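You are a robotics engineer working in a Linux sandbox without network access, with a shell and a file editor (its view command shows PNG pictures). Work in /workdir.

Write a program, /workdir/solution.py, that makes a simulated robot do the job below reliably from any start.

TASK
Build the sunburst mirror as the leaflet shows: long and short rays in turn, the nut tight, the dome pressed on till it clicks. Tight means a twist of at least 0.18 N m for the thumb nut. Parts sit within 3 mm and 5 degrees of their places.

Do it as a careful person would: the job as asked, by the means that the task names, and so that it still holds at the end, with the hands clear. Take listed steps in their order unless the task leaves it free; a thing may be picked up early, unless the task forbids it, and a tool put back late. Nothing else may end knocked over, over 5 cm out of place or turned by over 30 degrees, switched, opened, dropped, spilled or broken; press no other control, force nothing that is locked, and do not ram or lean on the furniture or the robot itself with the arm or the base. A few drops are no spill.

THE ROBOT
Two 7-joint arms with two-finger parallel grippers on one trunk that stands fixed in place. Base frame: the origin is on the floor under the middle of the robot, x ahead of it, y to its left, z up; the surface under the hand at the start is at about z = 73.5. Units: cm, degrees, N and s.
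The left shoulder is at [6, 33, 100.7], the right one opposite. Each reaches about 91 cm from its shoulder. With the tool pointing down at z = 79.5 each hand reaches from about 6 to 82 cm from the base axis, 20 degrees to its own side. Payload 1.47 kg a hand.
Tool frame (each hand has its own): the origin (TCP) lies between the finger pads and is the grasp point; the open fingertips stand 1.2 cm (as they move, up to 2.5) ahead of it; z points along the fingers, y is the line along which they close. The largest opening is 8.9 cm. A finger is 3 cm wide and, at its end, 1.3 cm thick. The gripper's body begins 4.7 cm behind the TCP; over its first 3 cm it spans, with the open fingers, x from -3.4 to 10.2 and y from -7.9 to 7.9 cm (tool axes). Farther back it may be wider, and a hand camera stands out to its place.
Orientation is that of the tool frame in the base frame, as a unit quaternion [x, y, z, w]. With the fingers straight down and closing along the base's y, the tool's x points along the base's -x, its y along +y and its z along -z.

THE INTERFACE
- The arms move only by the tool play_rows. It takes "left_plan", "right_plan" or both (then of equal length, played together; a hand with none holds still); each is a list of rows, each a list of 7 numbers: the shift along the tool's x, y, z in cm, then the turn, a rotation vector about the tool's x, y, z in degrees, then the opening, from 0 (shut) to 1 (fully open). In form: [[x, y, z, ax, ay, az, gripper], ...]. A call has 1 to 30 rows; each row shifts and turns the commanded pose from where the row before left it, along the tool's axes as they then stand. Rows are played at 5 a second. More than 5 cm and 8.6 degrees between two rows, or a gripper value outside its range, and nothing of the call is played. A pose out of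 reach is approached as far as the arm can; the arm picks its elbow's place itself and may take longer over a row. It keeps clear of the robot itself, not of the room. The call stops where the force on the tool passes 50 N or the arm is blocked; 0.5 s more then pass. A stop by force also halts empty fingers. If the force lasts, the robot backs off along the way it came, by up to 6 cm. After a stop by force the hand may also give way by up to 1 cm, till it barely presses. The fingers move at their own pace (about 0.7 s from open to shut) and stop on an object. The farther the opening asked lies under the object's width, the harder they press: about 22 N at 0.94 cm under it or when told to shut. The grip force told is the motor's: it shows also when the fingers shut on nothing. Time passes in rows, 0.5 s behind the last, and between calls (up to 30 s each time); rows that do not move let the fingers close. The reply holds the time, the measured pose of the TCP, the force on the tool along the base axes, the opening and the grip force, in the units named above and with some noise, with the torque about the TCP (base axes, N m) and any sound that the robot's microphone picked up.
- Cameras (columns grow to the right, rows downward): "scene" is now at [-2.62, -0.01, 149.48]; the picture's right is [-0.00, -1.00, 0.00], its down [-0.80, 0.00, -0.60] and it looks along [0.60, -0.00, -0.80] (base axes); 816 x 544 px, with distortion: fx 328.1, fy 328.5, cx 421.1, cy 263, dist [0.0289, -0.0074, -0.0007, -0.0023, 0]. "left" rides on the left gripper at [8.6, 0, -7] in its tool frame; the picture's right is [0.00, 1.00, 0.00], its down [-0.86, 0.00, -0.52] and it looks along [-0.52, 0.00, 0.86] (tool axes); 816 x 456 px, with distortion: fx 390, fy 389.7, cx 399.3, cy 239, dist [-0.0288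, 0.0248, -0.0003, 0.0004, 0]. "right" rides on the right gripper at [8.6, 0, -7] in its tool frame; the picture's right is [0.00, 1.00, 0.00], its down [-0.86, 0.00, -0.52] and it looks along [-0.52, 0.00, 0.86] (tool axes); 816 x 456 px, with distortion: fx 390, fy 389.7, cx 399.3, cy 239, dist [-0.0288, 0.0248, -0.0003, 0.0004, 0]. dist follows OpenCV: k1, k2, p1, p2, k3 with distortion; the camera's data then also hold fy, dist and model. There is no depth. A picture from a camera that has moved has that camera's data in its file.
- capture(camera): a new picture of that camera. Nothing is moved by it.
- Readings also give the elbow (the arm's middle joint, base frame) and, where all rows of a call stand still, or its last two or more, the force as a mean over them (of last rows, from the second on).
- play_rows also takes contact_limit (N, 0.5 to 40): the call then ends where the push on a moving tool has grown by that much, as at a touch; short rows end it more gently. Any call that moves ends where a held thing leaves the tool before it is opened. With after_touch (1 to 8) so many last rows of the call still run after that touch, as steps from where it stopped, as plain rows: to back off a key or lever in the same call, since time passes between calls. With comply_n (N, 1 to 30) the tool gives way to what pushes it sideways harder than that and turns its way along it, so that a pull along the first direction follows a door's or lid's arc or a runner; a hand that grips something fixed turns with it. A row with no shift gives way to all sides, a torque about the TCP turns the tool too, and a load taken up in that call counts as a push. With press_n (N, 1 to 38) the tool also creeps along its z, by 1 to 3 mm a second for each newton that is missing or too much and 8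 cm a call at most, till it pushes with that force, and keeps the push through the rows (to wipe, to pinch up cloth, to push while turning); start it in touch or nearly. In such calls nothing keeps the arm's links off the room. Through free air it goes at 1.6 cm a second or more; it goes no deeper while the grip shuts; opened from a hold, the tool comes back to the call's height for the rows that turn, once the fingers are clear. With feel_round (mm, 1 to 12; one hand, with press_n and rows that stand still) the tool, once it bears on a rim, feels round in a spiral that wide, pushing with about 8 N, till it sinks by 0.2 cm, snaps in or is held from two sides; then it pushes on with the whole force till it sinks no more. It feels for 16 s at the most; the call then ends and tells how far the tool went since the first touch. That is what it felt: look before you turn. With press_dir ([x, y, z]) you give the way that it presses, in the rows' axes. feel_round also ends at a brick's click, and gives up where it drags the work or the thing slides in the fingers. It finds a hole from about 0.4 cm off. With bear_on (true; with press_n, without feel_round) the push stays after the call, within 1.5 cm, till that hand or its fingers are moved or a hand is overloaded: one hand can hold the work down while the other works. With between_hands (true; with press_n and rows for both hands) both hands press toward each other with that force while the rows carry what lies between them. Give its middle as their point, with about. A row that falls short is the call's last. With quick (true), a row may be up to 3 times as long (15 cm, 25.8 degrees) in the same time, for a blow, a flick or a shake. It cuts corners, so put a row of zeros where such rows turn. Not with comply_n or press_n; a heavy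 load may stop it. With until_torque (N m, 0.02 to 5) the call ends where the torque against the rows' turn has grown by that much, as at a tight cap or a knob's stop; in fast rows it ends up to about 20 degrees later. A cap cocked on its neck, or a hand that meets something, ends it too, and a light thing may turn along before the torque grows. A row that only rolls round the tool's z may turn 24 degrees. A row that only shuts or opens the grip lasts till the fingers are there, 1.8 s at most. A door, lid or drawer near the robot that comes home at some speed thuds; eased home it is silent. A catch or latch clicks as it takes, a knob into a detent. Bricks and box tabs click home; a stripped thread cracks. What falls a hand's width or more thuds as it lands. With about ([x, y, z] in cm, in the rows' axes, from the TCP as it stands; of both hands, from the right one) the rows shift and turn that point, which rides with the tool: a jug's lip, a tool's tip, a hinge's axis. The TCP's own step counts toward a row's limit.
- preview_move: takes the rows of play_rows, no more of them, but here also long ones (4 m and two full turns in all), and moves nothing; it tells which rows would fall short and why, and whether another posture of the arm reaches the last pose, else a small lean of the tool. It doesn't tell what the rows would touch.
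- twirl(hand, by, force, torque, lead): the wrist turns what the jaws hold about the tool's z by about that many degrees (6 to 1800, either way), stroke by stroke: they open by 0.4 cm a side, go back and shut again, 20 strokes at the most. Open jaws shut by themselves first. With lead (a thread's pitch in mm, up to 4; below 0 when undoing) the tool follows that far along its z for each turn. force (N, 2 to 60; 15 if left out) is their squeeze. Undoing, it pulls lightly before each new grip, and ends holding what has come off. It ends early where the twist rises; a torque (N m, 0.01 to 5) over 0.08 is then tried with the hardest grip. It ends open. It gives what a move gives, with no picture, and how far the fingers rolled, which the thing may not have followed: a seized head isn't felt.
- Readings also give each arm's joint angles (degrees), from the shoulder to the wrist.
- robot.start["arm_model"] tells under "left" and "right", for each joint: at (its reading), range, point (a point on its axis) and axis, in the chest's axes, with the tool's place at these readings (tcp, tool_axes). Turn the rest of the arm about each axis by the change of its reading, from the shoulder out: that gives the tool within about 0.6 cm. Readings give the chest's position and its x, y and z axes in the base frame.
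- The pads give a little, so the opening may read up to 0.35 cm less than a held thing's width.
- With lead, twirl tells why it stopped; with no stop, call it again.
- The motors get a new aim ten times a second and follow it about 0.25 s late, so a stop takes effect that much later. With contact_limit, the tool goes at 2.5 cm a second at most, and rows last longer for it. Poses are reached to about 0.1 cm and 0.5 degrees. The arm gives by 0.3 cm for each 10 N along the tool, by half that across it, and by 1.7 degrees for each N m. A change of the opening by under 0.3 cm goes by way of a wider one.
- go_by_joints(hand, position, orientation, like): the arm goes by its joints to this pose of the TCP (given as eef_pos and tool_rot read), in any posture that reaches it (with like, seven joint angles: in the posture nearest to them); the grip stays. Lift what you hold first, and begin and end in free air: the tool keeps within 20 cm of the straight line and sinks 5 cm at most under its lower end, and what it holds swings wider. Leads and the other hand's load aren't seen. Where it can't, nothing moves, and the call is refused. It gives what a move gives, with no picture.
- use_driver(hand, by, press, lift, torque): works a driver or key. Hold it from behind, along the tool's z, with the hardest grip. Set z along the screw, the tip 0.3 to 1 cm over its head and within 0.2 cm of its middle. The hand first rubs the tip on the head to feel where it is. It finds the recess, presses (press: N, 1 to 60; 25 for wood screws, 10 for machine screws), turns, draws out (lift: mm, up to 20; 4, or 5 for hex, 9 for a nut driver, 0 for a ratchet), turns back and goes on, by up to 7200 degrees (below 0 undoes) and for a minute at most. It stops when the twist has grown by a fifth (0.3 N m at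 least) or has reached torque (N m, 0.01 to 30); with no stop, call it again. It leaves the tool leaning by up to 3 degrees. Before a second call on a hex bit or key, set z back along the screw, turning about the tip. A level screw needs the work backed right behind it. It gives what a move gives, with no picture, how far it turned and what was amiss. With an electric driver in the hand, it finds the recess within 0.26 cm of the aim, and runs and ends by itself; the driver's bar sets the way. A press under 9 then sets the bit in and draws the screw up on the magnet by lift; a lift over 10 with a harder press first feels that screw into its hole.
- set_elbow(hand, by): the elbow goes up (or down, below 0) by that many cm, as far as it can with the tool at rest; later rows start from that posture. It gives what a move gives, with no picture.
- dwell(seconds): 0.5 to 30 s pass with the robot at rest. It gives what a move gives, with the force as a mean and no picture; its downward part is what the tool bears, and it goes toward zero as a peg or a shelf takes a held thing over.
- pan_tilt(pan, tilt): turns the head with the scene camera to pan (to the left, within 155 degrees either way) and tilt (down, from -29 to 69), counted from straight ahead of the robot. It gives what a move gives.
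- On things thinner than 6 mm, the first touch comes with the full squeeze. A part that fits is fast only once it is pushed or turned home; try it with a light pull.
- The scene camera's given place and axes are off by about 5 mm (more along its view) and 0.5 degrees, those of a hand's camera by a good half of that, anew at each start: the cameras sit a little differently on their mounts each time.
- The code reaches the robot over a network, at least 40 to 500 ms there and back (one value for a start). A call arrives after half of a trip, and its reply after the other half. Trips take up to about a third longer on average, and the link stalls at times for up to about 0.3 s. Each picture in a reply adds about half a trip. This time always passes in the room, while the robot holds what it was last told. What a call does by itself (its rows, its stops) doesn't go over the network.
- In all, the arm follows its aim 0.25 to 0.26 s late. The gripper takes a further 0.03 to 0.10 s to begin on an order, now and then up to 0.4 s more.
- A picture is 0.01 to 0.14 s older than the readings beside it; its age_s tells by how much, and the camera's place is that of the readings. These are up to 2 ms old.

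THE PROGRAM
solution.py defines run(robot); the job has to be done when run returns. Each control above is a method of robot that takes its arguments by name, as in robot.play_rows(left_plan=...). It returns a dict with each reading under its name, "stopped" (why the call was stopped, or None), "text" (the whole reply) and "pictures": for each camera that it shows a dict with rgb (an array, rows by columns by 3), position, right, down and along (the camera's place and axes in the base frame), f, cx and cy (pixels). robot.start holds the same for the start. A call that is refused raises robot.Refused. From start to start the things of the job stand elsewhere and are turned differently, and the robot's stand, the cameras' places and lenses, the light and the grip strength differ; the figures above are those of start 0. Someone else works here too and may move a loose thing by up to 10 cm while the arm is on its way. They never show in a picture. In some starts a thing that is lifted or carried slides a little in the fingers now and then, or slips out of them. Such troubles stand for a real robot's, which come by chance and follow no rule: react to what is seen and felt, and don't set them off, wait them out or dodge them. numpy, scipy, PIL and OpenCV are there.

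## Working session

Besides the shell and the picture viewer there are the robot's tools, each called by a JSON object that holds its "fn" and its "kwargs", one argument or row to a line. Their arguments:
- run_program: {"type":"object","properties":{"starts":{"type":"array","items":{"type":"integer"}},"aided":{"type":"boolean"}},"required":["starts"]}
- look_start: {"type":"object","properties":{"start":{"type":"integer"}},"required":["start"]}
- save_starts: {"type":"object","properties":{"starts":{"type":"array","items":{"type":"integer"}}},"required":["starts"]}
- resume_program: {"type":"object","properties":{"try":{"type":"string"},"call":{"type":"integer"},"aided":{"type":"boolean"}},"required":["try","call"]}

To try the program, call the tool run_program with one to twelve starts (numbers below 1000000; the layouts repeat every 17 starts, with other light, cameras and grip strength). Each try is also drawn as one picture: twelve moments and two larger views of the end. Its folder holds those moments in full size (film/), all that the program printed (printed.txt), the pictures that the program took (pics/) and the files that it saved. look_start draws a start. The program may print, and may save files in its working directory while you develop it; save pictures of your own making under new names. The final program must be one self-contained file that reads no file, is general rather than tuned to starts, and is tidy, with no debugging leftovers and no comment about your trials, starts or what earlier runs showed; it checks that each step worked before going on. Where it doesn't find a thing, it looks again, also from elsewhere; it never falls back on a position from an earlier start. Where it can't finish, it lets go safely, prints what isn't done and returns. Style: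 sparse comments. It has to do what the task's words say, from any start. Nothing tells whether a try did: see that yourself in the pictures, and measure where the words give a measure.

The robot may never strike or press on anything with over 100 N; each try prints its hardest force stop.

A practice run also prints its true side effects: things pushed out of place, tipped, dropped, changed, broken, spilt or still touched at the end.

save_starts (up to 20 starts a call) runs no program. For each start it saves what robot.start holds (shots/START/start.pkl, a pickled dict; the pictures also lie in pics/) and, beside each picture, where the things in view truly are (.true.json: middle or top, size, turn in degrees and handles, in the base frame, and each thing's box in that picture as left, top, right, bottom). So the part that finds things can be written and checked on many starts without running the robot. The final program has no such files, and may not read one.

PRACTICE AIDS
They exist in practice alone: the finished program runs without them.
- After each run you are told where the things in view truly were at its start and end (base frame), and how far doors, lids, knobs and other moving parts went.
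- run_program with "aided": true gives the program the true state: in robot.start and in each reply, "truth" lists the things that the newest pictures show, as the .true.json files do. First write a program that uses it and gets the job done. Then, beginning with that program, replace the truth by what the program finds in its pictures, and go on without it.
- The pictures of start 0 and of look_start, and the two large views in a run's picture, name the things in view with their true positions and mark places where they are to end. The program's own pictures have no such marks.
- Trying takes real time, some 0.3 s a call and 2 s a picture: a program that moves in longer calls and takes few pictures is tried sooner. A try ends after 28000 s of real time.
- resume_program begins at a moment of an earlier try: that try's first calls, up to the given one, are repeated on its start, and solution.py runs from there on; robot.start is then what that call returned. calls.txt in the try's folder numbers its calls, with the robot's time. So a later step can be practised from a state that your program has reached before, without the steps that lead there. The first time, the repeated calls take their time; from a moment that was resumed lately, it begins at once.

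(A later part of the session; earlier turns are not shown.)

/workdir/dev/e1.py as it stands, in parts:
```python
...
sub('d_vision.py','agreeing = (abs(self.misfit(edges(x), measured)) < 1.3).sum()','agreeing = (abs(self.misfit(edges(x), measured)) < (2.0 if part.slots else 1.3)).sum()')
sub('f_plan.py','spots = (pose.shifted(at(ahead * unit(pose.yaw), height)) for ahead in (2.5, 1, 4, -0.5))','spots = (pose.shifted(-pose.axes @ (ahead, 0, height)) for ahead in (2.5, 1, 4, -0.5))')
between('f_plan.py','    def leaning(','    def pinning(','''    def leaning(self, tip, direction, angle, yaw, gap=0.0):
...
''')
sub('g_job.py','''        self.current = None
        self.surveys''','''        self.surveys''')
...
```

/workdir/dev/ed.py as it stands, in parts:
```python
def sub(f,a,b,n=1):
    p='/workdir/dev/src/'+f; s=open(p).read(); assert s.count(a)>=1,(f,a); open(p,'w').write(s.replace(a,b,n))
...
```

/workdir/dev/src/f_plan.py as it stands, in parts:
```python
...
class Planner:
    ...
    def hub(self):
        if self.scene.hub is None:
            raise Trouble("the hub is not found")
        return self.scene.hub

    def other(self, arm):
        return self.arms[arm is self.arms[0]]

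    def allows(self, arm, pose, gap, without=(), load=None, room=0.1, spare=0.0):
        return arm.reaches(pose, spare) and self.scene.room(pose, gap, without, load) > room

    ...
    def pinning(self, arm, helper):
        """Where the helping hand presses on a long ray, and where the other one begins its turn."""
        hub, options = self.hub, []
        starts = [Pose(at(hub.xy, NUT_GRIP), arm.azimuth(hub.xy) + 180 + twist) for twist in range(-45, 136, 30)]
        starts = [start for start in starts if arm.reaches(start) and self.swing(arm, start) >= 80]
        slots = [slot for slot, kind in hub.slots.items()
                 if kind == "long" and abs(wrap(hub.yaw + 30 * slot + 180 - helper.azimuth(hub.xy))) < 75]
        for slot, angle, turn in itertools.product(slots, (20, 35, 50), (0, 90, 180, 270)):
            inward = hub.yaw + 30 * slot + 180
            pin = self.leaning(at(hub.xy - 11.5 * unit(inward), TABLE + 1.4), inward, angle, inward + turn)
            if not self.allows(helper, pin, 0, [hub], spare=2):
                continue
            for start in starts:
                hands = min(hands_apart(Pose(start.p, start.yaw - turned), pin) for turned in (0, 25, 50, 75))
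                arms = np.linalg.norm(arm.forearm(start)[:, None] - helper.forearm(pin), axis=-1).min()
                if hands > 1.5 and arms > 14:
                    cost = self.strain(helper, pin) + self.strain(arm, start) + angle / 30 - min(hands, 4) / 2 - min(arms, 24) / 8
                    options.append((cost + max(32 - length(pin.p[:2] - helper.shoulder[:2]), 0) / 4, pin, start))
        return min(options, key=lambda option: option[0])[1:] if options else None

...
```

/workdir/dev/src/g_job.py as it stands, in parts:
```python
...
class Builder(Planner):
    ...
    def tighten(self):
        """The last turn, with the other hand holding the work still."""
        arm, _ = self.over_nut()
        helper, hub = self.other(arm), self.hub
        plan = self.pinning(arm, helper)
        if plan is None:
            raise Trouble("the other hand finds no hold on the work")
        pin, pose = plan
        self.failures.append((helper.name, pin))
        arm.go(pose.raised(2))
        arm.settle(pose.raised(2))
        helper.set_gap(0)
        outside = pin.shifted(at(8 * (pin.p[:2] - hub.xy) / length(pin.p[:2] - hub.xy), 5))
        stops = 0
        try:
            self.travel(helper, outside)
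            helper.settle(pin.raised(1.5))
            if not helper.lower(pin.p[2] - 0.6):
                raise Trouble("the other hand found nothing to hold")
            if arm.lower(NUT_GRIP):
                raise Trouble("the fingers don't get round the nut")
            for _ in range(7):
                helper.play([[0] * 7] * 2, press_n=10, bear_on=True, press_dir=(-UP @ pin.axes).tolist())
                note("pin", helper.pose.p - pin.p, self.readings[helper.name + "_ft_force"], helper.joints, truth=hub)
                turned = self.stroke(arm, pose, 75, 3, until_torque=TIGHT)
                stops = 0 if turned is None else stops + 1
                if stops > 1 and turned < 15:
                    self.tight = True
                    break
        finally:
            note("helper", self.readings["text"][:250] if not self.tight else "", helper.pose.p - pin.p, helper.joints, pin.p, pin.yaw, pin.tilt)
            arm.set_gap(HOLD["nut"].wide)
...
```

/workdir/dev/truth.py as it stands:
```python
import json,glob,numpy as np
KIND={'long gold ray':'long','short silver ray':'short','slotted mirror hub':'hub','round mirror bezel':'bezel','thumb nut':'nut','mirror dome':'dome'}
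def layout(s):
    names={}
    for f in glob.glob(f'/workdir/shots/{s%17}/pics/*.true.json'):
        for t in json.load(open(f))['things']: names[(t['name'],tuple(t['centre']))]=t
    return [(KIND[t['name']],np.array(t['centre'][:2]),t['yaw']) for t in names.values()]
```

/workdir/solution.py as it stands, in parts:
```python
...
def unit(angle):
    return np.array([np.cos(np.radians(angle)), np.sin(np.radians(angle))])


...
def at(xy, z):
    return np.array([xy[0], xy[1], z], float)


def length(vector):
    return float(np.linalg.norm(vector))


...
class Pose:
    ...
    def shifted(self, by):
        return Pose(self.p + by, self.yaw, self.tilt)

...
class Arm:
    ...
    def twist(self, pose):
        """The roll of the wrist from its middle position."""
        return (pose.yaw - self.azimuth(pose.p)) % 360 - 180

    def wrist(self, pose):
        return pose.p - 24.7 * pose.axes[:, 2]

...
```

```bash
cd /workdir; cat dev/src/e_scene.py dev/src/e_search.py
```

```text
# ---------------------------------------------------------------- the table and what is on it

CELL = 0.5
GRID = np.dstack(np.meshgrid(np.arange(12, 102, CELL), np.arange(-72, 76, CELL), indexing="ij"))
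LEVELS = np.arange(0.5, 29)


def box_points(xs, ys, zs, spacing):
    axes = [np.linspace(low, high, int((high - low) / spacing) + 2) for low, high in (xs, ys, zs)]
    points = np.array(list(itertools.product(*axes)))
    return points[np.any([np.isin(points[:, i], (axis[0], axis[-1])) for i, axis in enumerate(axes)], 0)]


BOXES = np.array([((-3.6, 10.4), (-7.9, 7.9), (-7.7, -4.6)), ((-4.8, 12.3), (-6.5, 6.5), (-14, -7.7)),
                  ((-5.5, 5.5), (-5.5, 5.5), (-29, -14))])
BODY = np.vstack([box_points(*box, 2.5) for box in BOXES])
FINGER = box_points((-1.5, 1.5), (0, 1.3), (-4.5, 0), 0.5)


def finger_points(gap):
    points = FINGER + (0, gap / 2, tip_ahead(gap))
    return np.vstack([points, points * (1, -1, 1)])


def hands_apart(one, other):
    points = (BODY @ other.axes.T + other.p - one.p) @ one.axes
    outside = np.maximum(np.maximum(BOXES[:, None, :, 0] - points, points - BOXES[:, None, :, 1]), 0)
    return float(np.linalg.norm(outside, axis=-1).min())


def lookup(layer, points):
    index = np.round((np.asarray(points)[..., :2] - GRID[0, 0]) / CELL).astype(int)
    return layer[np.clip(index[..., 0], 0, len(layer) - 1), np.clip(index[..., 1], 0, layer.shape[1] - 1)]


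def distance_from(mask):
    return ndimage.distance_transform_edt(~mask) * CELL


class Scene:
    """The job's parts, and the space that other things may take up: all that no picture has shown to be empty."""

    def __init__(self, hub=None):
        self.parts = []
        self.hub_model = hub or Part("hub", np.zeros(2))
        self.solid = np.ones(GRID.shape[:2] + LEVELS.shape, bool)
        self.bare = np.zeros(GRID.shape[:2], bool)
        self.inside = self.height = self.from_things = self.from_tall = None

    def of_kind(self, kind):
        return sorted((part for part in self.parts if part.kind == kind), key=lambda part: -part.score)

    @property
    def hub(self):
        return next(iter(self.of_kind("hub")), None)

    def pieces(self, without=()):
        return [piece for part in self.parts if part not in without for piece in part.pieces()]

    def solids(self, without=()):
        return [solid for piece in self.pieces(without) for solid in piece.solids()]

    def missing(self):
        kinds = [piece.kind for piece in self.pieces()]
        return [kind for kind, count in NEEDED.items() for _ in range(count - kinds.count(kind))]

    def nearest(self, part, within):
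        near = [other for other in self.of_kind(part.kind) if length(other.xy - part.xy) < within]
        return min(near, key=lambda other: length(other.xy - part.xy), default=None)

    def forget(self, part):
        self.parts = [other for other in self.parts if other is not part]

    def find_hub(self, view):
        """The hub with what is built on it, first looked for where it was."""
        if self.hub:
            if view.shows(self.hub.edges()[:, :3]).mean() < 0.3 or length(self.hub.xy - view.position[:2]) > 16:
                return []
            hub = view.refine(self.hub)
            if hub.score > 0.6:
                return [replace(hub, score=hub.score + 1)]
        return view.detect([self.hub_model])

    def observe(self, *views):
        built = [piece.kind for piece in self.hub_model.pieces()]
        models = [Part(kind, np.zeros(2)) for kind, count in NEEDED.items() if built.count(kind) < count]
        hubs = [hub for view in views if view.arm for hub in self.find_hub(view)]
        if hubs:
            self.set_hub(max(hubs, key=lambda hub: hub.score))
        elif self.hub and any(view.misses(self.hub) for view in views):
            self.forget(self.hub)
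        fallen = [part for part in self.parts if part.fallen]
        taken = fallen + (self.hub.pieces() if self.hub else [])
        loose = [part for part in self.parts if part.kind != "hub" and not part.fallen]
        found = []
        for part in sorted((p for view in views if view.arm for p in view.detect(models) + view.track(loose)), key=lambda p: -p.score):
            if not any(part.overlaps(other) for other in found + taken):
                found.append(part)
        self.parts = found + [part for part in self.parts if part.kind == "hub" or not (
            any(part.overlaps(other) for other in found) or any(view.misses(part) for view in views))]
        self.carve(views)

    def examine(self, views, centre, lost=None):
        """Observes, and searches these views of one place for all that is lost, missing or new, in whatever way it lies."""
        before = self.parts
        self.observe(*views)
        if len(views) < 3 or not views[0].arm.calibrated:
            return
        new = [part for part in self.parts if part.kind != "hub" and length(part.xy - centre) < 14 and not any(
            old.kind == part.kind and length(old.xy - part.xy) < 1 for old in before)]
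        self.parts = [part for part in self.parts if part not in new]
        wanted = Counter([lost]) | Counter(part.kind for part in new) | Counter(self.missing())
        for kind in [kind for kind in wanted.elements() if kind not in (None, "hub")][:3]:
            part = Search(views, centre, self.solids()).find(kind)
            note("search", part, "roll", part.roll, "pitch", float(part.pitch), truth=part)
            if part.score > 0.35:
                self.parts.append(replace(part, score=part.score + 1))
        self.parts += [part for part in new if not any(part.overlaps(other) for other in self.parts)]
        self.carve(views)

    def small_things(self):
        """Where low things lie that aren't known as parts."""
        things, count = ndimage.label(self.height > 0)
        return [GRID[things == i].mean(0) for i in range(1, count + 1) if np.sum(things == i) > 12 and self.height[things == i].max() < 7]

    def set_hub(self, hub):
        self.hub_model = hub
        self.parts = [hub] + [part for part in self.parts if part.kind != "hub"]

    def carve(self, views):
        for view in views:
            table = (view.blue > -0.16).astype(np.uint8)
            table = cv2.morphologyEx(table, cv2.MORPH_CLOSE, np.ones((5, 5)))
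            empty = table.copy()
            for piece in self.pieces():
                view.cover(empty, piece, 1, 0.7 if view.arm else 2.0)
            empty = cv2.erode(empty, np.ones((5, 5))) * view.open
            x, y, z = np.nonzero(self.solid)
            self.solid[x, y, z] = sample(empty, view.project(np.column_stack([GRID[x, y], TABLE + LEVELS[z]]))) == 0
            self.bare |= sample((view.blue > -0.1) * view.open, view.project(np.insert(GRID, 2, TABLE, 2))) > 0
        patches, _ = ndimage.label(ndimage.binary_opening(self.bare, iterations=3))
        top = np.argwhere(patches == 1 + np.bincount(patches.ravel(), minlength=2)[1:].argmax())
        if len(top) == 0:
            raise Trouble("the table is not in sight")
        hull = cv2.fillConvexPoly(np.zeros(patches.shape, np.uint8), cv2.convexHull(top[:, ::-1].astype(np.int32)), 1) > 0
        self.inside = distance_from(~hull) - distance_from(hull)
        self.measure_heights()

    def measure_heights(self):
        self.height = np.cumprod(self.solid, 2).sum(2) * (self.inside > 1.5)
        self.height = np.where(self.height > 0, self.height + 0.8, 0)
        things, _ = ndimage.label(self.height > 0)
        for thing in np.unique(things[self.height > 20]):
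            # A tall thing with a long straight foot toward the robot is a leaflet, and leans back from it.
            cells = things == thing
            depths = [GRID[cells] @ unit(angle) for angle in range(-35, 36)]
            depth = max((depth - depth.min() for depth in depths), key=lambda depth: np.sum(depth < 1.5))
            if np.sum(depth < 1.5) * CELL ** 2 > 18:
                self.height[cells] = np.minimum(self.height[cells], 2.5 + 2.0 * depth)
        self.from_things, self.from_tall = distance_from(self.height > 0), distance_from(self.height > 7)

    def room(self, pose, gap, without=(), load=None):
        """How far the fingers and their load stay from the parts; below zero if the hand meets anything."""
        fingers = finger_points(gap) @ pose.axes.T + pose.p
        points = np.vstack([fingers, BODY @ pose.axes.T + pose.p] + ([np.insert(load.rim(), 2, load.z, 1)] if load else []))
        foreign = lookup(self.height, points)
        if np.any((foreign > 0) & (points[:, 2] < TABLE + foreign)):
            return -1.0
        room = 2.0
        for piece in self.solids(without):
            low = points[points[:, 2] < piece.z + piece.height + abs(piece.pitch) / 12 + 0.25]
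            if len(low) and length(piece.xy - pose.p[:2]) < 22:
                room = min(room, piece.distance(low).min())
        return float(room)


# ---------------------------------------------------------------- parts that have fallen, and may lie any way up on anything

def prism_edges(corners, low, high, spacing):
    """Edges of a prism over a counterclockwise outline, each with the normals of the two faces that meet there."""
    sides = np.roll(corners, -1, 0) - corners
    normals = [at(unit(heading(side) - 90), 0) for side in sides]
    rows = []
    for i, (corner, side) in enumerate(zip(corners, sides)):
        for a, b, face in ((at(corner, low), at(corner + side, low), -UP), (at(corner, high), at(corner + side, high), UP),
                           (at(corner, low), at(corner, high), normals[i - 1])):
            count = int(length(b - a) / spacing)
            rows += [[*a + (t + 0.5) / count * (b - a), *(b - a) / length(b - a), 0, *face, *normals[i]] for t in range(count)]
    return np.array(rows)


def solid_edges(kind):
    """A part's edges about its middle."""
    if kind not in RAYS:
        edges = np.hstack([EDGES[kind], np.tile(UP, (len(EDGES[kind]), 2))])
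    else:
        blade = PROFILE[kind][2:]
        tang = np.array([(0, 0.6), (1.95, 0.6), (1.95, 1.0), (2.65, 1.0), (2.65, 1.4), (0, 1.4)]) + (PROFILE[kind][0, 0], 0)
        edges = np.vstack([prism_edges(np.vstack([blade * (1, -1), blade[::-1]]), 0.02, 1.35, 0.28),
                           prism_edges(tang, -0.49, 0.49, 0.14)[:, [0, 2, 1, 3, 5, 4, 6, 7, 9, 8, 10, 12, 11]]])
    edges[:, 2] -= HEIGHT[kind] / 2
    return edges


def attitude(yaw, pitch, roll):
    return Rotation.from_euler("ZYX", np.stack([yaw, -pitch, -roll], -1), degrees=True).as_matrix()


def facing(edges, axes, toward):
    """The edges that can be seen from a direction."""
    return edges[np.maximum(edges[:, 7:10] @ axes.T @ toward, edges[:, 10:] @ axes.T @ toward) > 0.1 * length(toward)]


class Search:
    """Several views of one place, gathered into a volume of edges that the known parts don't account for."""
    RADIUS, STEP, LAYERS = 16, 0.3, 19

    def __init__(self, views, centre, known):
        self.views, self.centre = views, centre
        edges, empty = [], []
        for z in TABLE + self.STEP * np.arange(self.LAYERS):
            maps, corners = zip(*(view.from_above(centre, self.RADIUS, z) for view in views))
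            maps = np.array(maps)
            edges.append(maps[..., :2].sum(0) / np.maximum(maps.any(-1).sum(0), 2.5)[..., None])
            empty.append(np.clip(np.clip(-2 * maps[..., 2], 0, 1).sum(0) / 1.5, 0, 1))
        self.edges, self.empty = np.array(edges), np.array(empty)
        self.origin = at(corners[0], TABLE)
        steps = np.arange(self.edges.shape[1]) / SCALE
        grid = corners[0] + np.dstack(np.meshgrid(steps, steps))
        for piece in known:
            distance, top = piece.distance(grid), piece.z + piece.height - TABLE
            self.edges[:int((top + 0.4) / self.STEP) + 1, distance < 0.35] = 0
            self.empty[:int((top - 0.3) / self.STEP) + 1, distance < -0.1] = 1
        self.empty[0] = 1

    def cells(self, points):
        index = np.round((points - self.origin) * (SCALE, SCALE, 1 / self.STEP)).astype(int)
        return tuple(np.clip(index[..., i], 0, size - 1) for i, size in zip((2, 1, 0), self.empty.shape))

    def core(self, kind):
        """Points well inside a part."""
        if kind in RAYS:
            return np.linspace((-2.4, 0, 0), (PROFILE[kind][-1, 0] - 0.8, 0, 0), 10)
        return np.insert(ring(0.75 * RADIUS[kind], 10), 2, 0, 1)

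    def guesses(self, kind, roll):
        """Rough poses (x, y, z, yaw, pitch, roll) that match the volume, found by a narrowing random search."""
        rolled = attitude(0, 0, roll)
        edges = moved(facing(solid_edges(kind), rolled, UP), 0, rolled)
        edges = edges[abs(edges[:, 5]) < 0.5][::2].astype(np.float32)
        points = np.vstack([edges[:, :3], self.core(kind)])
        phase = np.exp(-2j * np.arctan2(edges[:, 4], edges[:, 3]))
        rng = np.random.default_rng(0)
        poses = rng.uniform((-14, -14, 0.6, -180, -30), (14, 14, 3.8, 180, 30), (150000, 5)) + (*self.centre, TABLE, 0, 0)
        poses = poses[self.empty[self.cells(poses[:, :3])] < 0.9][:12000]
        for blur in (2.0, 2.0, 1.5, 1.5, 1.0, 1.0, 0.7, 0.7):
            volume = ndimage.gaussian_filter(self.edges, (blur / 3, blur, blur, 0)) @ (1, 1j)
            cells = self.cells(points @ attitude(poses[:, 3], poses[:, 4], np.zeros(len(poses))).transpose(0, 2, 1) + poses[:, None, :3])
            match = -(volume[cells][:, :len(edges)] @ phase * np.exp(-2j * np.radians(poses[:, 3]))).real / len(edges)
            poses = poses[np.argsort(0.3 / blur * self.empty[cells][:, len(edges):].mean(1) - match)]
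            best = self.distinct(poses, (1.5, 1.5, 9, 30 if kind in RAYS else 999))[:int(60 * blur ** 2)]
            poses = np.repeat(best, 6000 // len(best), 0)
            poses = np.vstack([best, poses + blur * rng.normal(0, (0.15, 0.15, 0.15, 2.5, 2.5), poses.shape)])
        return np.insert(self.distinct(best, (3, 3, 9, 60 if kind in RAYS else 999))[:3], 5, roll, 1)

    @staticmethod
    def distinct(poses, sizes):
        _, first = np.unique(np.floor(np.column_stack([poses[:, :3], poses[:, 3] % 360]) / sizes), axis=0, return_index=True)
        return poses[np.sort(first)]

    def fit(self, kind, pose, resting=False):
        """The pose moved onto the edges in all views, and the share of them that agree."""
        solid, start, pose = solid_edges(kind), pose, pose.copy()
        free = 4 if resting else 6

        def misfit(x):
            axes = attitude(*x[3:], *start[free:])
            prior = (x - start[:free]) * np.array((0.05, 0.05, 20 if resting else 0.05, 0.05, 0.05, 0.05))[:free]
            return np.concatenate([view.misfit(moved(edges, x[:3], axes), m) for view, edges, m in sights] + [prior])

        for reach in (6, 4, 2):
            axes, sights = attitude(*pose[3:]), []
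            for view in self.views:
                edges = facing(solid, axes, view.position - pose[:3])[:, :7]
                sights.append((view, edges, view.measure(moved(edges, pose[:3], axes), reach)))
            pose[:free] = least_squares(misfit, pose[:free], loss="cauchy", f_scale=0.7, x_scale=(1, 1, 1, 15, 15, 40)[:free], max_nfev=8).x
        axes = attitude(*pose[3:])
        visible = sum(view.shows(moved(edges, pose[:3], axes)[:, :3]).sum() for view, edges, _ in sights)
        agreeing = np.sum(abs(misfit(pose[:free])[:-free]) < 1.0) / max(visible, 1.2 * len(sights[0][1]))
        core = self.core(kind) @ axes.T + pose[:3]
        blue = np.concatenate([sample(view.blue, view.project(core))[view.shows(core)] for view in self.views] + [[0]])
        return pose, agreeing - self.empty[self.cells(core - 0.4 * UP)].mean() - 0.5 * np.mean(blue < GOLD) * (kind in SILVER)

    def find(self, kind):
        """The likeliest place of one such part that isn't known yet."""
        rolls = range(4 if kind in RAYS else 1)
        fits = [self.fit(kind, pose) for roll in rolls for pose in self.guesses(kind, 90 * roll)]
        pose, score = max(fits, key=lambda fit: fit[1])
        if kind in RAYS:
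            part = Part(kind, pose[:2], pose[3], score=score, roll=round(pose[5] / 90) % 4, pitch=pose[4])
        else:
            normal = attitude(*pose[3:])[:, 2]
            part = Part(kind, pose[:2], heading(-normal), score=score, pitch=np.degrees(np.arccos(normal[2])))
        part.z = pose[2] - part.height / 2
        heights = [replace(part, roll=roll).height for roll in rolls]
        rests = [self.fit(kind, np.array([*pose[:2], TABLE + heights[roll] / 2, pose[3], 0, 90 * roll]), True) for roll in rolls]
        roll = int(np.argmax([fit[1] for fit in rests]))
        level = part.z < TABLE + 0.3 and abs(part.pitch) < (4 if kind in RAYS else 12)
        if level or (part.z < TABLE + 0.7 and rests[roll][1] > score - 0.05):
            return Part(kind, rests[roll][0][:2], rests[roll][0][3], score=score, roll=roll)
        return part
```

```bash
cd /workdir; cp -r dev/src dev/src_v5; cat dev/ed.py; cat dev/t_plan.py | head -120; cat dev/src/d_vision.py
```

```text
def sub(f,a,b,n=1):
    p='/workdir/dev/src/'+f; s=open(p).read(); assert s.count(a)>=1,(f,a); open(p,'w').write(s.replace(a,b,n))
def between(f,a,b,new):
    p='/workdir/dev/src/'+f; s=open(p).read(); i=s.index(a); j=s.index(b,i) if b else len(s); open(p,'w').write(s[:i]+new+s[j:])
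from t_scene import *
import sol
sol.note=lambda *a,**k:None
class FakeRobot:
    def __init__(s,n): s.start=pickle.load(open(f'../shots/{n}/start.pkl','rb'))
def dry(seed):
    n=seed%17; rng=np.random.default_rng(seed)
    b=Builder(FakeRobot(n)); sc=b.scene=pickle.load(open(f'../tmp/scene{n}.pkl','rb')); sc.measure_heights()
    log=[]; 
    for a in b.arms: a.aim=a.park; a.mount=np.ones(6); a.calibrated=5; a.twist_now=lambda a=a:a.twist(a.aim)
    def way(arm,goal):
        w=b.way(arm,goal); arm.aim=goal
        if arm.grip and w[0].p[2]>TABLE+11: log.append(f'(high {w[0].p[2]-TABLE:.0f})')
    def pick(grip,part):
        arm=grip.arm; b.current=arm; b.other(arm).aim=b.other(arm).park; arm.gap=4; b.readings[arm.name+'_opening']=4
        way(arm,b.viewpoint(arm,grip.pose_for(part),4)); sc.forget(part); arm.grip=grip; arm.aim=grip.pose_for(part).raised(3.6)
    def put(arm,spot):
        way(arm,b.viewpoint(arm,arm.grip.pose_for(spot),4,5)); arm.grip=None; log.append(f'put-{spot.kind}')
        sc.set_hub(spot) if spot.kind=='hub' else sc.parts.append(spot)
    def drag(part):
        p=b.dragging(part)
        if p: log.append(f'DRAG-{part.kind}{np.round(part.xy)}{np.round(p[1])}{p[0].arm.name[0]}{length(p[0].pose.tilt):.0f}c{p[0].cost}'); part.xy=part.xy+p[1]
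        return bool(p)
    def add_ray(kind):
        plan=b.insertion(kind,b.current)
        if plan is None: return Builder.add_ray(b,kind)
        ray,grip,slot=plan; pick(grip,ray); pose=grip.pose_for(sc.hub.seat(kind,slot))
        way(grip.arm,b.viewpoint(grip.arm,Pose(at(sc.hub.xy,pose.p[2]),pose.yaw),2.7,5.5)); way(grip.arm,pose.raised(CARRY))
        grip.arm.grip=None; sc.hub.slots[slot]=kind; log.append(grip.arm.name[0].upper() if grip.turn==0 else grip.arm.name[0])
    def stud(kind):
        def f():
            arm=b.take_for_stud(kind)
            if arm:
                way(arm,b.viewpoint(arm,Pose(at(sc.hub.xy,TABLE+2.7),b.stud_yaw(arm,kind)),4,6.5)); arm.grip=None; sc.hub.stack.append(kind); log.append(kind+arm.name[0]); b.clicked=kind=='dome'
        return f
    def tighten():
        p=b.pinning(b.current,b.other(b.current)); b.tight=True; log.append(f'pin {b.other(b.current).twist(p[0]):.0f}/{length(p[0].tilt):.0f}' if p else 'NOPIN')
    b.pick,b.put,b.drag,b.add_ray,b.add_bezel,b.add_nut,b.add_dome,b.tighten=pick,put,drag,add_ray,stud('bezel'),stud('nut'),stud('dome'),tighten
    if n==1: sc.parts.append(Part('long',np.array([66.02,1.78]),-170)); sc.height[(abs(GRID[...,0]-66)<8)&(abs(GRID[...,1]-2)<8)]=0; sc.from_things=distance_from(sc.height>0)
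    def check_rays(): b.rays_checked=True
    b.check_rays=check_rays; b.snug=True
    def shove():
        for _ in range(300):
            p=rng.choice([q for q in sc.parts if not q.slots]); q=replace(p,xy=p.xy+rng.uniform(4,10)*unit(rng.uniform(0,360)))
            rim=q.rim()
            if lookup(sc.inside,rim).min()>2 and lookup(sc.from_things,rim).min()>1.5 and min(q.gap_to(o) for o in sc.pieces([p]))>0.6 and min(length(q.xy-a.shoulder[:2]) for a in b.arms)<72:
                log.append(f'[{p.kind}>{np.round(q.xy)}]'); p.xy=q.xy; return
    when=set(rng.integers(0,16,4)) if seed>=17 else set()
    t0=time.time(); h0=sc.hub.xy
    try:
        for i in range(40):
            if i in when: shove()
            b.step()
            if not b.undone(): break
    except Trouble as e: log.append('TROUBLE '+str(e))
    print(seed,n,'OK' if not b.undone() else 'FAIL',f'{time.time()-t0:.0f}s',h0,sc.hub.xy,' '.join(log),flush=True)
    im=mapimg(sc); cv2.imwrite(f'../tmp/end{seed}.png',im)
for n in map(int,sys.argv[1:]): dry(n)


# ---------------------------------------------------------------- vision

SCALE = 5                         # pixels per cm in a view from straight above
GOLD = -0.7                       # what is less blue than this is golden
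SILVER = ("short", "dome")
LEAST_SCORE = {"hub": 1.15, "long": 1.25, "short": 1.35, "bezel": 1.15, "nut": 1.3, "dome": 1.1}


def sample(image, uv):
    count = uv.size // 2
    rows = np.zeros((count // 512 + 1, 512, 2), np.float32)
    rows.reshape(-1, 2)[:count] = uv.reshape(-1, 2)
    values = cv2.remap(image, rows, None, cv2.INTER_LINEAR)
    return values.reshape(-1, *image.shape[2:])[:count].reshape(uv.shape[:-1] + image.shape[2:])


def finger_corners(gap, side):
    """Corners of a finger and its linkage in the tool frame."""
    tip = tip_ahead(gap)
    levels = ((tip, 0.0, 1.4), (tip - 4.6, 0.0, 2.3), (tip - 6.5, 0.0, 4.2))
    return np.array([[x, side * (gap / 2 + y), z] for z, *ys in levels for y in ys for x in (-1.6, 1.6)])


class View:
    """A picture and the place of its camera. Blueness is counted from that of the table."""

    def __init__(self, picture, arm=None):
        self.picture, self.arm = picture, arm
        self.log = np.log(picture["rgb"].astype(np.float32) + 10)
        self.blue = cv2.GaussianBlur(self.log[..., 2] - self.log[..., 0], (0, 0), 1.0)
        self.blue -= max(np.median(self.blue[self.blue > np.percentile(self.blue, 96) - 0.13]), 0.1)
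        self.open = np.zeros(self.blue.shape, np.uint8)
        self.open[4:-4, 4:-4] = 1
        self.remount(arm.mount if arm else np.zeros(6))
        if arm:
            self.pose = arm.pose
            for side in (1, -1):
                self.paint(self.open, finger_corners(arm.opening, side) @ self.pose.axes.T + self.pose.p, 0)

    def remount(self, mount):
        u, _, v = np.linalg.svd(np.array([self.picture[axis] for axis in ("right", "down", "along")], float))
        self.position = np.array(self.picture["position"]) + mount[:3] @ u @ v
        self.axes = rot(mount[3:]) @ u @ v

    def project(self, points):
        q = (points - self.position) @ self.axes.T
        x, y = (np.clip(q[..., i] / np.maximum(q[..., 2], 0.1), -1.6, 1.6) for i in (0, 1))
        k1, k2, p1, p2, k3 = self.picture["dist"]
        r2 = x * x + y * y
        radial = 1 + r2 * (k1 + r2 * (k2 + r2 * k3))
        u = x * radial + 2 * p1 * x * y + p2 * (r2 + 2 * x * x)
        v = y * radial + 2 * p2 * x * y + p1 * (r2 + 2 * y * y)
        return np.stack([self.picture["f"] * u + self.picture["cx"], self.picture["fy"] * v + self.picture["cy"]], -1)

    def paint(self, image, points, value):
        cv2.fillConvexPoly(image, cv2.convexHull(np.round(self.project(points)).astype(np.int32)), value)

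    def shows(self, points):
        return sample(self.open, self.project(points)) > 0

    def cover(self, image, part, value, margin):
        """Paints a part's silhouette, widened by a margin."""
        outline = part.outline()
        outline = (outline[:, None] + ring(margin, 8)).reshape(-1, 2)
        self.paint(image, np.vstack([np.insert(outline, 2, part.z + z, 1) for z in (0, part.height)]), value)

    def colours(self, part):
        """The blueness at points all over a part's top, as far as they are in sight."""
        points = np.insert(part.xy + 0.6 * (part.outline() - part.xy), 2, part.z + 1.2, 1)
        points = np.vstack([points, (points + np.roll(points, 3, 0)) / 2])
        return sample(self.blue, self.project(points))[self.shows(points)]

    def misses(self, part):
        """Whether there is bare table where the part should be."""
        colours = self.colours(part)
        return len(colours) >= 8 and np.mean(colours > -0.1) > 0.5

    def measure(self, edges, reach):
        """The strongest edge within some pixels of each model edge: its place, its normal and whether it is there."""
        uv = self.project(edges[:, :3])
        tangent = self.project(edges[:, :3] + 0.01 * edges[:, 3:6]) - uv
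        tangent /= np.maximum(np.linalg.norm(tangent, axis=1, keepdims=True), 1e-9)
        normal = tangent[:, ::-1] * (-1, 1)
        steps = np.arange(-reach - 1, reach + 1.01, 0.25)
        line = uv[:, None] + steps[:, None] * normal[:, None]
        profile = np.mean([sample(self.log, line + aside * tangent[:, None]) for aside in (-1.5, 0, 1.5)], 0)
        jump = profile[:, :-8] - profile[:, 8:]
        jump = np.where(edges[:, 6:] > 0, jump[..., 0], np.linalg.norm(jump, axis=-1))
        best = np.clip(jump.argmax(1), 1, jump.shape[1] - 2)
        a, b, c = (jump[np.arange(len(best)), best + i] for i in (-1, 0, 1))
        offset = steps[4 + best] + 0.25 * np.clip(0.5 * (a - c) / np.minimum(a - 2 * b + c, -1e-6), -1, 1)
        return uv + offset[:, None] * normal, normal, (b > 0.15) & (sample(self.open, line) > 0).all(1)

    def misfit(self, edges, measured):
        uv, normal, found = measured
        return ((self.project(edges[:, :3]) - uv) * normal).sum(1)[found]

    def fit(self, part, reaches=(7, 5, 3), rises=False):
        """The part moved onto its edges in the picture, scored by the share of the visible edges that agree."""
        own = part.own_edges()
        turns = part.kind in RAYS or part.kind == "hub"

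        def edges(x):
            return moved(own, at(x, x[3] if rises else part.z), rot_z(x[2] if turns else part.yaw))

        def misfit(x):
            return np.append(self.misfit(edges(x), measured), (x - start) * (0.05, 0.05, 0.02, 0.5))

        x = start = np.array([*part.xy, part.yaw, part.z])
        for reach in reaches:
            measured = self.measure(edges(x), reach)
            x = least_squares(misfit, x, loss="cauchy", f_scale=0.7, max_nfev=12).x
        visible = max(self.shows(edges(x)[:, :3]).sum(), 0.35 * len(own))
        agreeing = (abs(self.misfit(edges(x), measured)) < (2.0 if part.slots else 1.3)).sum()
        return replace(part, xy=x[:2], yaw=x[2], z=x[3], score=float(agreeing / visible), view=self)

    def refine(self, rough):
        """Fits a roughly placed part. An uncorrected camera misjudges heights a little, so the height is then left free."""
        if self.position[2] > TABLE + 25:
            return self.fit(rough, (4, 3))
        if self.arm.calibrated:
            return self.fit(rough)
        part = self.fit(rough, (9, 6, 4, 3), rises=True)
        return replace(part, z=rough.z, score=part.score * (abs(part.z - rough.z) < 1.5))

    def from_above(self, centre, radius, z):
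        """Maps of edge direction and of what isn't table, as seen from straight above."""
        steps = (np.arange(4 * int(radius * SCALE)) + 0.5) / (2 * SCALE) - int(radius * SCALE) / SCALE
        x, y = np.meshgrid(centre[0] + steps, centre[1] + steps)
        uv = self.project(np.stack([x, y, np.full_like(x, z)], -1))
        log, blue, seen = (cv2.resize(sample(image, uv), None, fx=0.5, fy=0.5, interpolation=cv2.INTER_AREA)
                           for image in (self.log, self.blue, self.open.astype(np.float32)))
        seen = cv2.erode(seen, np.ones((3, 3))) > 0.99
        dx, dy = cv2.Scharr(log, -1, 1, 0) / 16, cv2.Scharr(log, -1, 0, 1) / 16
        xx, yy, xy = (dx * dx).sum(-1), (dy * dy).sum(-1), (dx * dy).sum(-1)
        table = np.clip(cv2.dilate(cv2.blur(np.where(seen, blue, -1), (5, 5)), np.ones((21, 21))), -0.12, 0.05)
        thing = np.clip((table - blue - 0.07) / 0.12, 0, 1)
        maps = np.dstack([(xx - yy) / (xx + yy + 0.1), 2 * xy / (xx + yy + 0.1), thing - 0.5]) * seen[..., None]
        return maps.astype(np.float32), centre - (int(radius * SCALE) - 0.5) / SCALE

    def search(self, model, maps, corner, least):
        """Places where a part like the model may lie, best first."""
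        span = 180 if model.kind in RAYS else 30 if model.stack else 15 if model.kind == "hub" else 0
        yaws = model.yaw + np.arange(-span, span + 1, 5)
        stencils = [stencil(replace(model, xy=np.zeros(2), yaw=yaw)) for yaw in yaws]
        half = max(len(s) for s in stencils) // 2
        size = [fft.next_fast_len(len(maps) + half, True)] * 2
        spectrum = fft.rfft2(maps.transpose(2, 0, 1), size)
        scores = [fft.irfft2((spectrum * fft.rfft2(s.transpose(2, 0, 1), size).conj()).sum(0), size) for s in stencils]
        scores = np.array([np.roll(score, len(s) // 2, (0, 1))[:len(maps), :len(maps)] for score, s in zip(scores, stencils)])
        best = scores.max(0)
        rows, columns = np.nonzero((best > least) & (best == cv2.dilate(best, np.ones((9, 9)))))
        found = [replace(model, xy=corner + np.array([c, r]) / SCALE, yaw=yaws[scores[:, r, c].argmax()], score=float(best[r, c]))
                 for r, c in zip(rows, columns)]
        return sorted(found, key=lambda part: -part.score)

    def track(self, parts):
        """Those of these parts that show clearly where they were."""
        near = [part for part in parts if length(at(part.xy, part.z) - self.position) < 25
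                and self.shows(part.edges()[:, :3]).mean() > 0.8 and not self.misses(part)]
        return [replace(part, score=part.score + 0.5) for part in map(self.refine, near) if part.score > 0.6]

    def detect(self, models):
        """All parts like the models that lie below the camera, scored by their match and their fit together."""
        height = self.position[2] - TABLE
        maps, corner = self.from_above(self.position[:2] + height * self.axes[2, :2], min(1.2 * height, 34), TABLE + 1.3)
        found = []
        for model in models:
            rivals = []
            for rough in self.search(model, maps, corner, 0.4 if model.kind == "hub" else 0.5)[:12]:
                if any(part.overlaps(rough) for part in rivals if part.score > 1.5):
                    continue
                part = self.refine(rough)
                part.score += rough.score
                colours = self.colours(part)
                golden = len(colours) > 0 and np.median(colours) < GOLD
                if part.score > LEAST_SCORE[part.kind] and not (golden and part.kind in SILVER):
                    rivals.append(part)
            found += rivals
        return found


def stencil(part):
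    """What the maps of a view from above hold where this part lies, weighted so that a match sums to about one."""
    pieces = part.pieces()
    half = int(SCALE * (max(np.linalg.norm(piece.outline(), axis=1).max() for piece in pieces) + 1.6)) + 1
    steps = np.arange(-half, half + 1) / SCALE
    distance = np.min([piece.distance(np.dstack(np.meshgrid(steps, steps))) for piece in pieces], 0)
    inside, around = distance < -0.1, (distance > 0.6) & (distance < 1.5)
    edges = part.edges()
    doubled = 2 * np.arctan2(edges[:, 4], edges[:, 3]) + np.pi
    image = np.zeros(distance.shape + (2,))
    columns, rows = np.round(edges[:, :2].T * SCALE).astype(int) + half
    np.add.at(image, (rows, columns), np.column_stack([np.cos(doubled), np.sin(doubled)]) / len(edges))
    return 0.5 * np.dstack([image, inside / inside.sum() - around / around.sum()]).astype(np.float32)


def calibrate(views, part):
    """The correction of a hand camera's mount that makes its views of one part agree, and how well they then do."""
    def edges(x):
        return replace(part, xy=x[6:8], yaw=x[8]).edges()

    def misfit(x, measured):
        model = edges(x)
        for view in views:
            view.remount(x[:6])
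        prior = np.concatenate([x[:6], 0.1 * (x[6:] - start[6:])])
        return np.concatenate([view.misfit(model, m) for view, m in zip(views, measured)] + [prior])

    x = start = np.concatenate([views[0].arm.mount, part.xy, [part.yaw]])
    measured = []
    for view in views:
        sighted = max((p for p in view.detect([part]) if p.overlaps(part)), key=lambda p: p.score, default=None)
        if sighted is None:
            return None
        sighted.yaw = part.yaw + wrap(sighted.yaw - part.yaw, 30)
        measured.append(view.measure(sighted.edges(), 3))
    for reach in (4, 3, None):
        x = least_squares(misfit, x, args=(measured,), loss="soft_l1", f_scale=0.5).x
        errors = misfit(x, measured)
        if reach:
            measured = [view.measure(edges(x), reach) for view in views]
    return x[:6] if np.median(abs(errors)) < 0.9 else None
```

```bash
cd /workdir/dev; python3 - <<'E'
from ed import *
sub('f_plan.py','''        """Where the helping hand presses on a long ray, and where the other one begins its turn."""''',
 '''        """Where the helping hand comes from and presses on a long ray, and where the other one begins its turn."""''')
sub('f_plan.py','''            if not self.allows(helper, pin, 0, [hub], spare=2):
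                continue
''','''            outside = pin.shifted(at(-6 * unit(inward), 5))
            folded = length((helper.wrist(outside) - helper.shoulder)[:2])
            if folded < 20 or not self.allows(helper, pin, 0, [hub], spare=2):
                continue
''')
sub('f_plan.py','''options.append((cost + max(32 - length(pin.p[:2] - helper.shoulder[:2]), 0) / 4, pin, start))''',
 '''options.append((cost + max(28 - folded, 0) / 2, outside, pin, start))''')
sub('g_job.py','''        helper, hub = self.other(arm), self.hub
        plan = self.pinning(arm, helper)''','''        helper = self.other(arm)
        plan = self.pinning(arm, helper)''')
sub('g_job.py','pin, pose = plan','outside, pin, pose = plan')
sub('g_job.py','''        outside = pin.shifted(at(8 * (pin.p[:2] - hub.xy) / length(pin.p[:2] - hub.xy), 5))
''','')
sub('g_job.py','helper.joints, truth=hub)','helper.joints, truth=self.hub)')
s=open('t_plan.py').read()
s=s.replace("log.append(f'pin {b.other(b.current).twist(p[0]):.0f}/{length(p[0].tilt):.0f}' if p else 'NOPIN')","h=b.other(b.current); log.append(f'pin {h.twist(p[1]):.0f}/{length(p[1].tilt):.0f}/w{length((h.wrist(p[0])-h.shoulder)[:2]):.0f}' if p else 'NOPIN')")
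open('t_plan.py','w').write(s)
E
cat > final.py <<'E'
"""Writes solution.py from the sources, without the logging calls."""
import ast, glob, sys
src = "".join(open(f).read() for f in sorted(glob.glob('/workdir/dev/src/*.py')))
drop = set()
for n in ast.walk(ast.parse(src)):
    if isinstance(n, ast.Expr) and isinstance(n.value, ast.Call) and getattr(n.value.func, 'id', '') == 'note':
        drop |= set(range(n.lineno, n.end_lineno + 1))
out = "".join(l for i, l in enumerate(src.splitlines(True), 1) if i not in drop)
tree = ast.parse(out)
for f in ast.walk(tree):
    if isinstance(f, ast.FunctionDef):
        st = {n.id for n in ast.walk(f) if isinstance(n, ast.Name) and isinstance(n.ctx, ast.Store)} | {a.arg for a in f.args.args}
        ld = {n.id for n in ast.walk(f) if isinstance(n, ast.Name) and isinstance(n.ctx, ast.Load)}
        if st - ld - {'_', 'self'}: print('unused in', f.name, st - ld - {'_', 'self'})
open(sys.argv[1] if len(sys.argv) > 1 else '/workdir/solution.py', 'w').write(out)
print(len(out.splitlines()), 'lines; longest', max(map(len, out.splitlines())))
E
head -12 t_scene.py; ls; sh build.sh; python3 final.py /tmp/final.py; python3 lint.py /tmp/final.py; nproc
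```

```text
from off import *
def mapimg(sc,extra=()):
    h=sc.height; im=cv2.applyColorMap(np.clip(h*8.5,0,255).astype(np.uint8),cv2.COLORMAP_JET); im[h==0]=230; im[sc.inside<0]=120
    im=cv2.resize(im,None,fx=2,fy=2,interpolation=0)
    for p in list(sc.pieces())+list(extra):
        cv2.fillPoly(im,[np.round((p.outline()-GRID[0,0])*4)[:,::-1].astype(np.int32)],{'long':(0,170,220),'short':(150,150,150),'hub':(0,0,0),'stud':(90,90,90),'bezel':(0,200,0),'nut':(0,0,255),'dome':(255,0,255)}[p.kind])
    return im[::-1,::-1].copy()
if __name__=='__main__':
  for s in map(int,sys.argv[1:]):
    T=true_parts(s); t0=time.time(); sc=Scene(); sc.observe(*survey(s))
    miss=[(t.kind,t.xy) for t in T if not sc.nearest(t,1.5)]
    extra=[(p.kind,p.xy,round(p.score,2)) for p in sc.parts if not any(t.kind==p.kind and length(t.xy-p.xy)<1.5 for t in T)]
build.sh
cases.py
e1.py
e2.py
e3.py
e4.py
e5.py
e6.py
e7.py
e8.py
e9.py
ed.py
final.py
geo.py
idx.py
lib0.py
lint.py
note.py
off.py
s1.py
src
src_v1
src_v2
src_v3
src_v4
src_v5
t_bz.py
t_circ.py
t_col.py
t_det.py
t_det2.py
t_det3.py
t_fall.py
t_gauge.py
t_gauge2.py
t_h2.py
t_h3.py
t_hand.py
t_hover.py
t_hub.py
t_ins.py
t_ov.py
t_plan.py
t_prof.py
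t_roll.py
t_scene.py
t_scene2.py
truth.py
view.py
vis0.py
x1.py
x2.py
x3.py
x4.py
1883 lines; longest 159
undefined set()
unknown attrs {'copy'}
unused ['__post_init__', 'run']
2
```

```bash
cd /workdir/dev; head -20 off.py; (timeout 500 python3 t_plan.py 0 1 2 3 4 5 6 7 8 > /tmp/p1.txt &  timeout 500 python3 t_plan.py 9 10 11 12 13 14 15 16 > /tmp/p2.txt; wait); cat /tmp/p1.txt /tmp/p2.txt | sed -E 's/(OK|FAIL).*(pin |NOPIN)/\1 \2/'
```

```text
"""offline helpers"""
import sys,glob,json,time,pickle,os
sys.path.insert(0,'/workdir/dev')
import numpy as np, cv2
np.set_printoptions(suppress=True,precision=2,linewidth=200)
src=''.join(open(f).read() for f in sorted(glob.glob('/workdir/dev/src/*.py')))
_t=f'/workdir/tmp/sol{os.getpid()}.tmp'; open(_t,'w').write(src); os.replace(_t,'/workdir/tmp/sol.py'); sys.path.insert(0,'/workdir/tmp')
from sol import *
from geo import load
from truth import layout
class FakeArm:
    def __init__(s,p,opening=1.0,mount=None):
        A=np.array([p['right'],p['down'],p['along']],float); u,_,v=np.linalg.svd(A); A=u@v
        a=np.radians(31.2); C=np.array([[0,1,0],[-np.cos(a),0,-np.sin(a)],[-np.sin(a),0,np.cos(a)]])
        R=A.T@C; s.pose=Pose.of(np.array(p['position'])-R@[8.6,0,-7],R); s.opening=opening; s.mount=np.zeros(6) if mount is None else mount
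def view(f,opening=1.0,mount=None):
    p=load(f); v=View(p,None if 'scene' in f else FakeArm(p,opening,mount)); v.file=f; return v
def survey(s):
    d=f"/workdir/runs/{'017' if s<9 else '018'}_start{s}/pics"
    return [view(f) for f in sorted(glob.glob(d+'/*.png')) if '000_' not in f]
0 0 OK pin 29/50/w40 domer
1 1 OK pin 99/50/w55 domer
2 2 OK pin -24/50/w44 domer
3 3 OK pin 110/50/w52 domer
4 4 OK pin -45/50/w38 domer
5 5 OK pin 46/50/w25 domer
6 6 OK pin -40/50/w40 domer
7 7 OK pin 103/50/w38 domer
8 8 OK pin 93/50/w55 domer
9 9 OK pin 29/50/w43 domer
10 10 OK pin -30/50/w42 domer
11 11 OK pin -30/50/w33 domel
12 12 OK pin 106/50/w45 domer
13 13 OK pin 28/50/w44 domer
14 14 OK pin 38/50/w25 domer
15 15 OK pin -32/50/w44 domer
16 16 OK pin 44/50/w30 domer
```

```bash
cd /workdir; python3 dev/final.py; grep -c "note" solution.py; python3 -m py_compile solution.py; cp solution.py dev/final_v1.py
```

```text
1883 lines; longest 159
0
```

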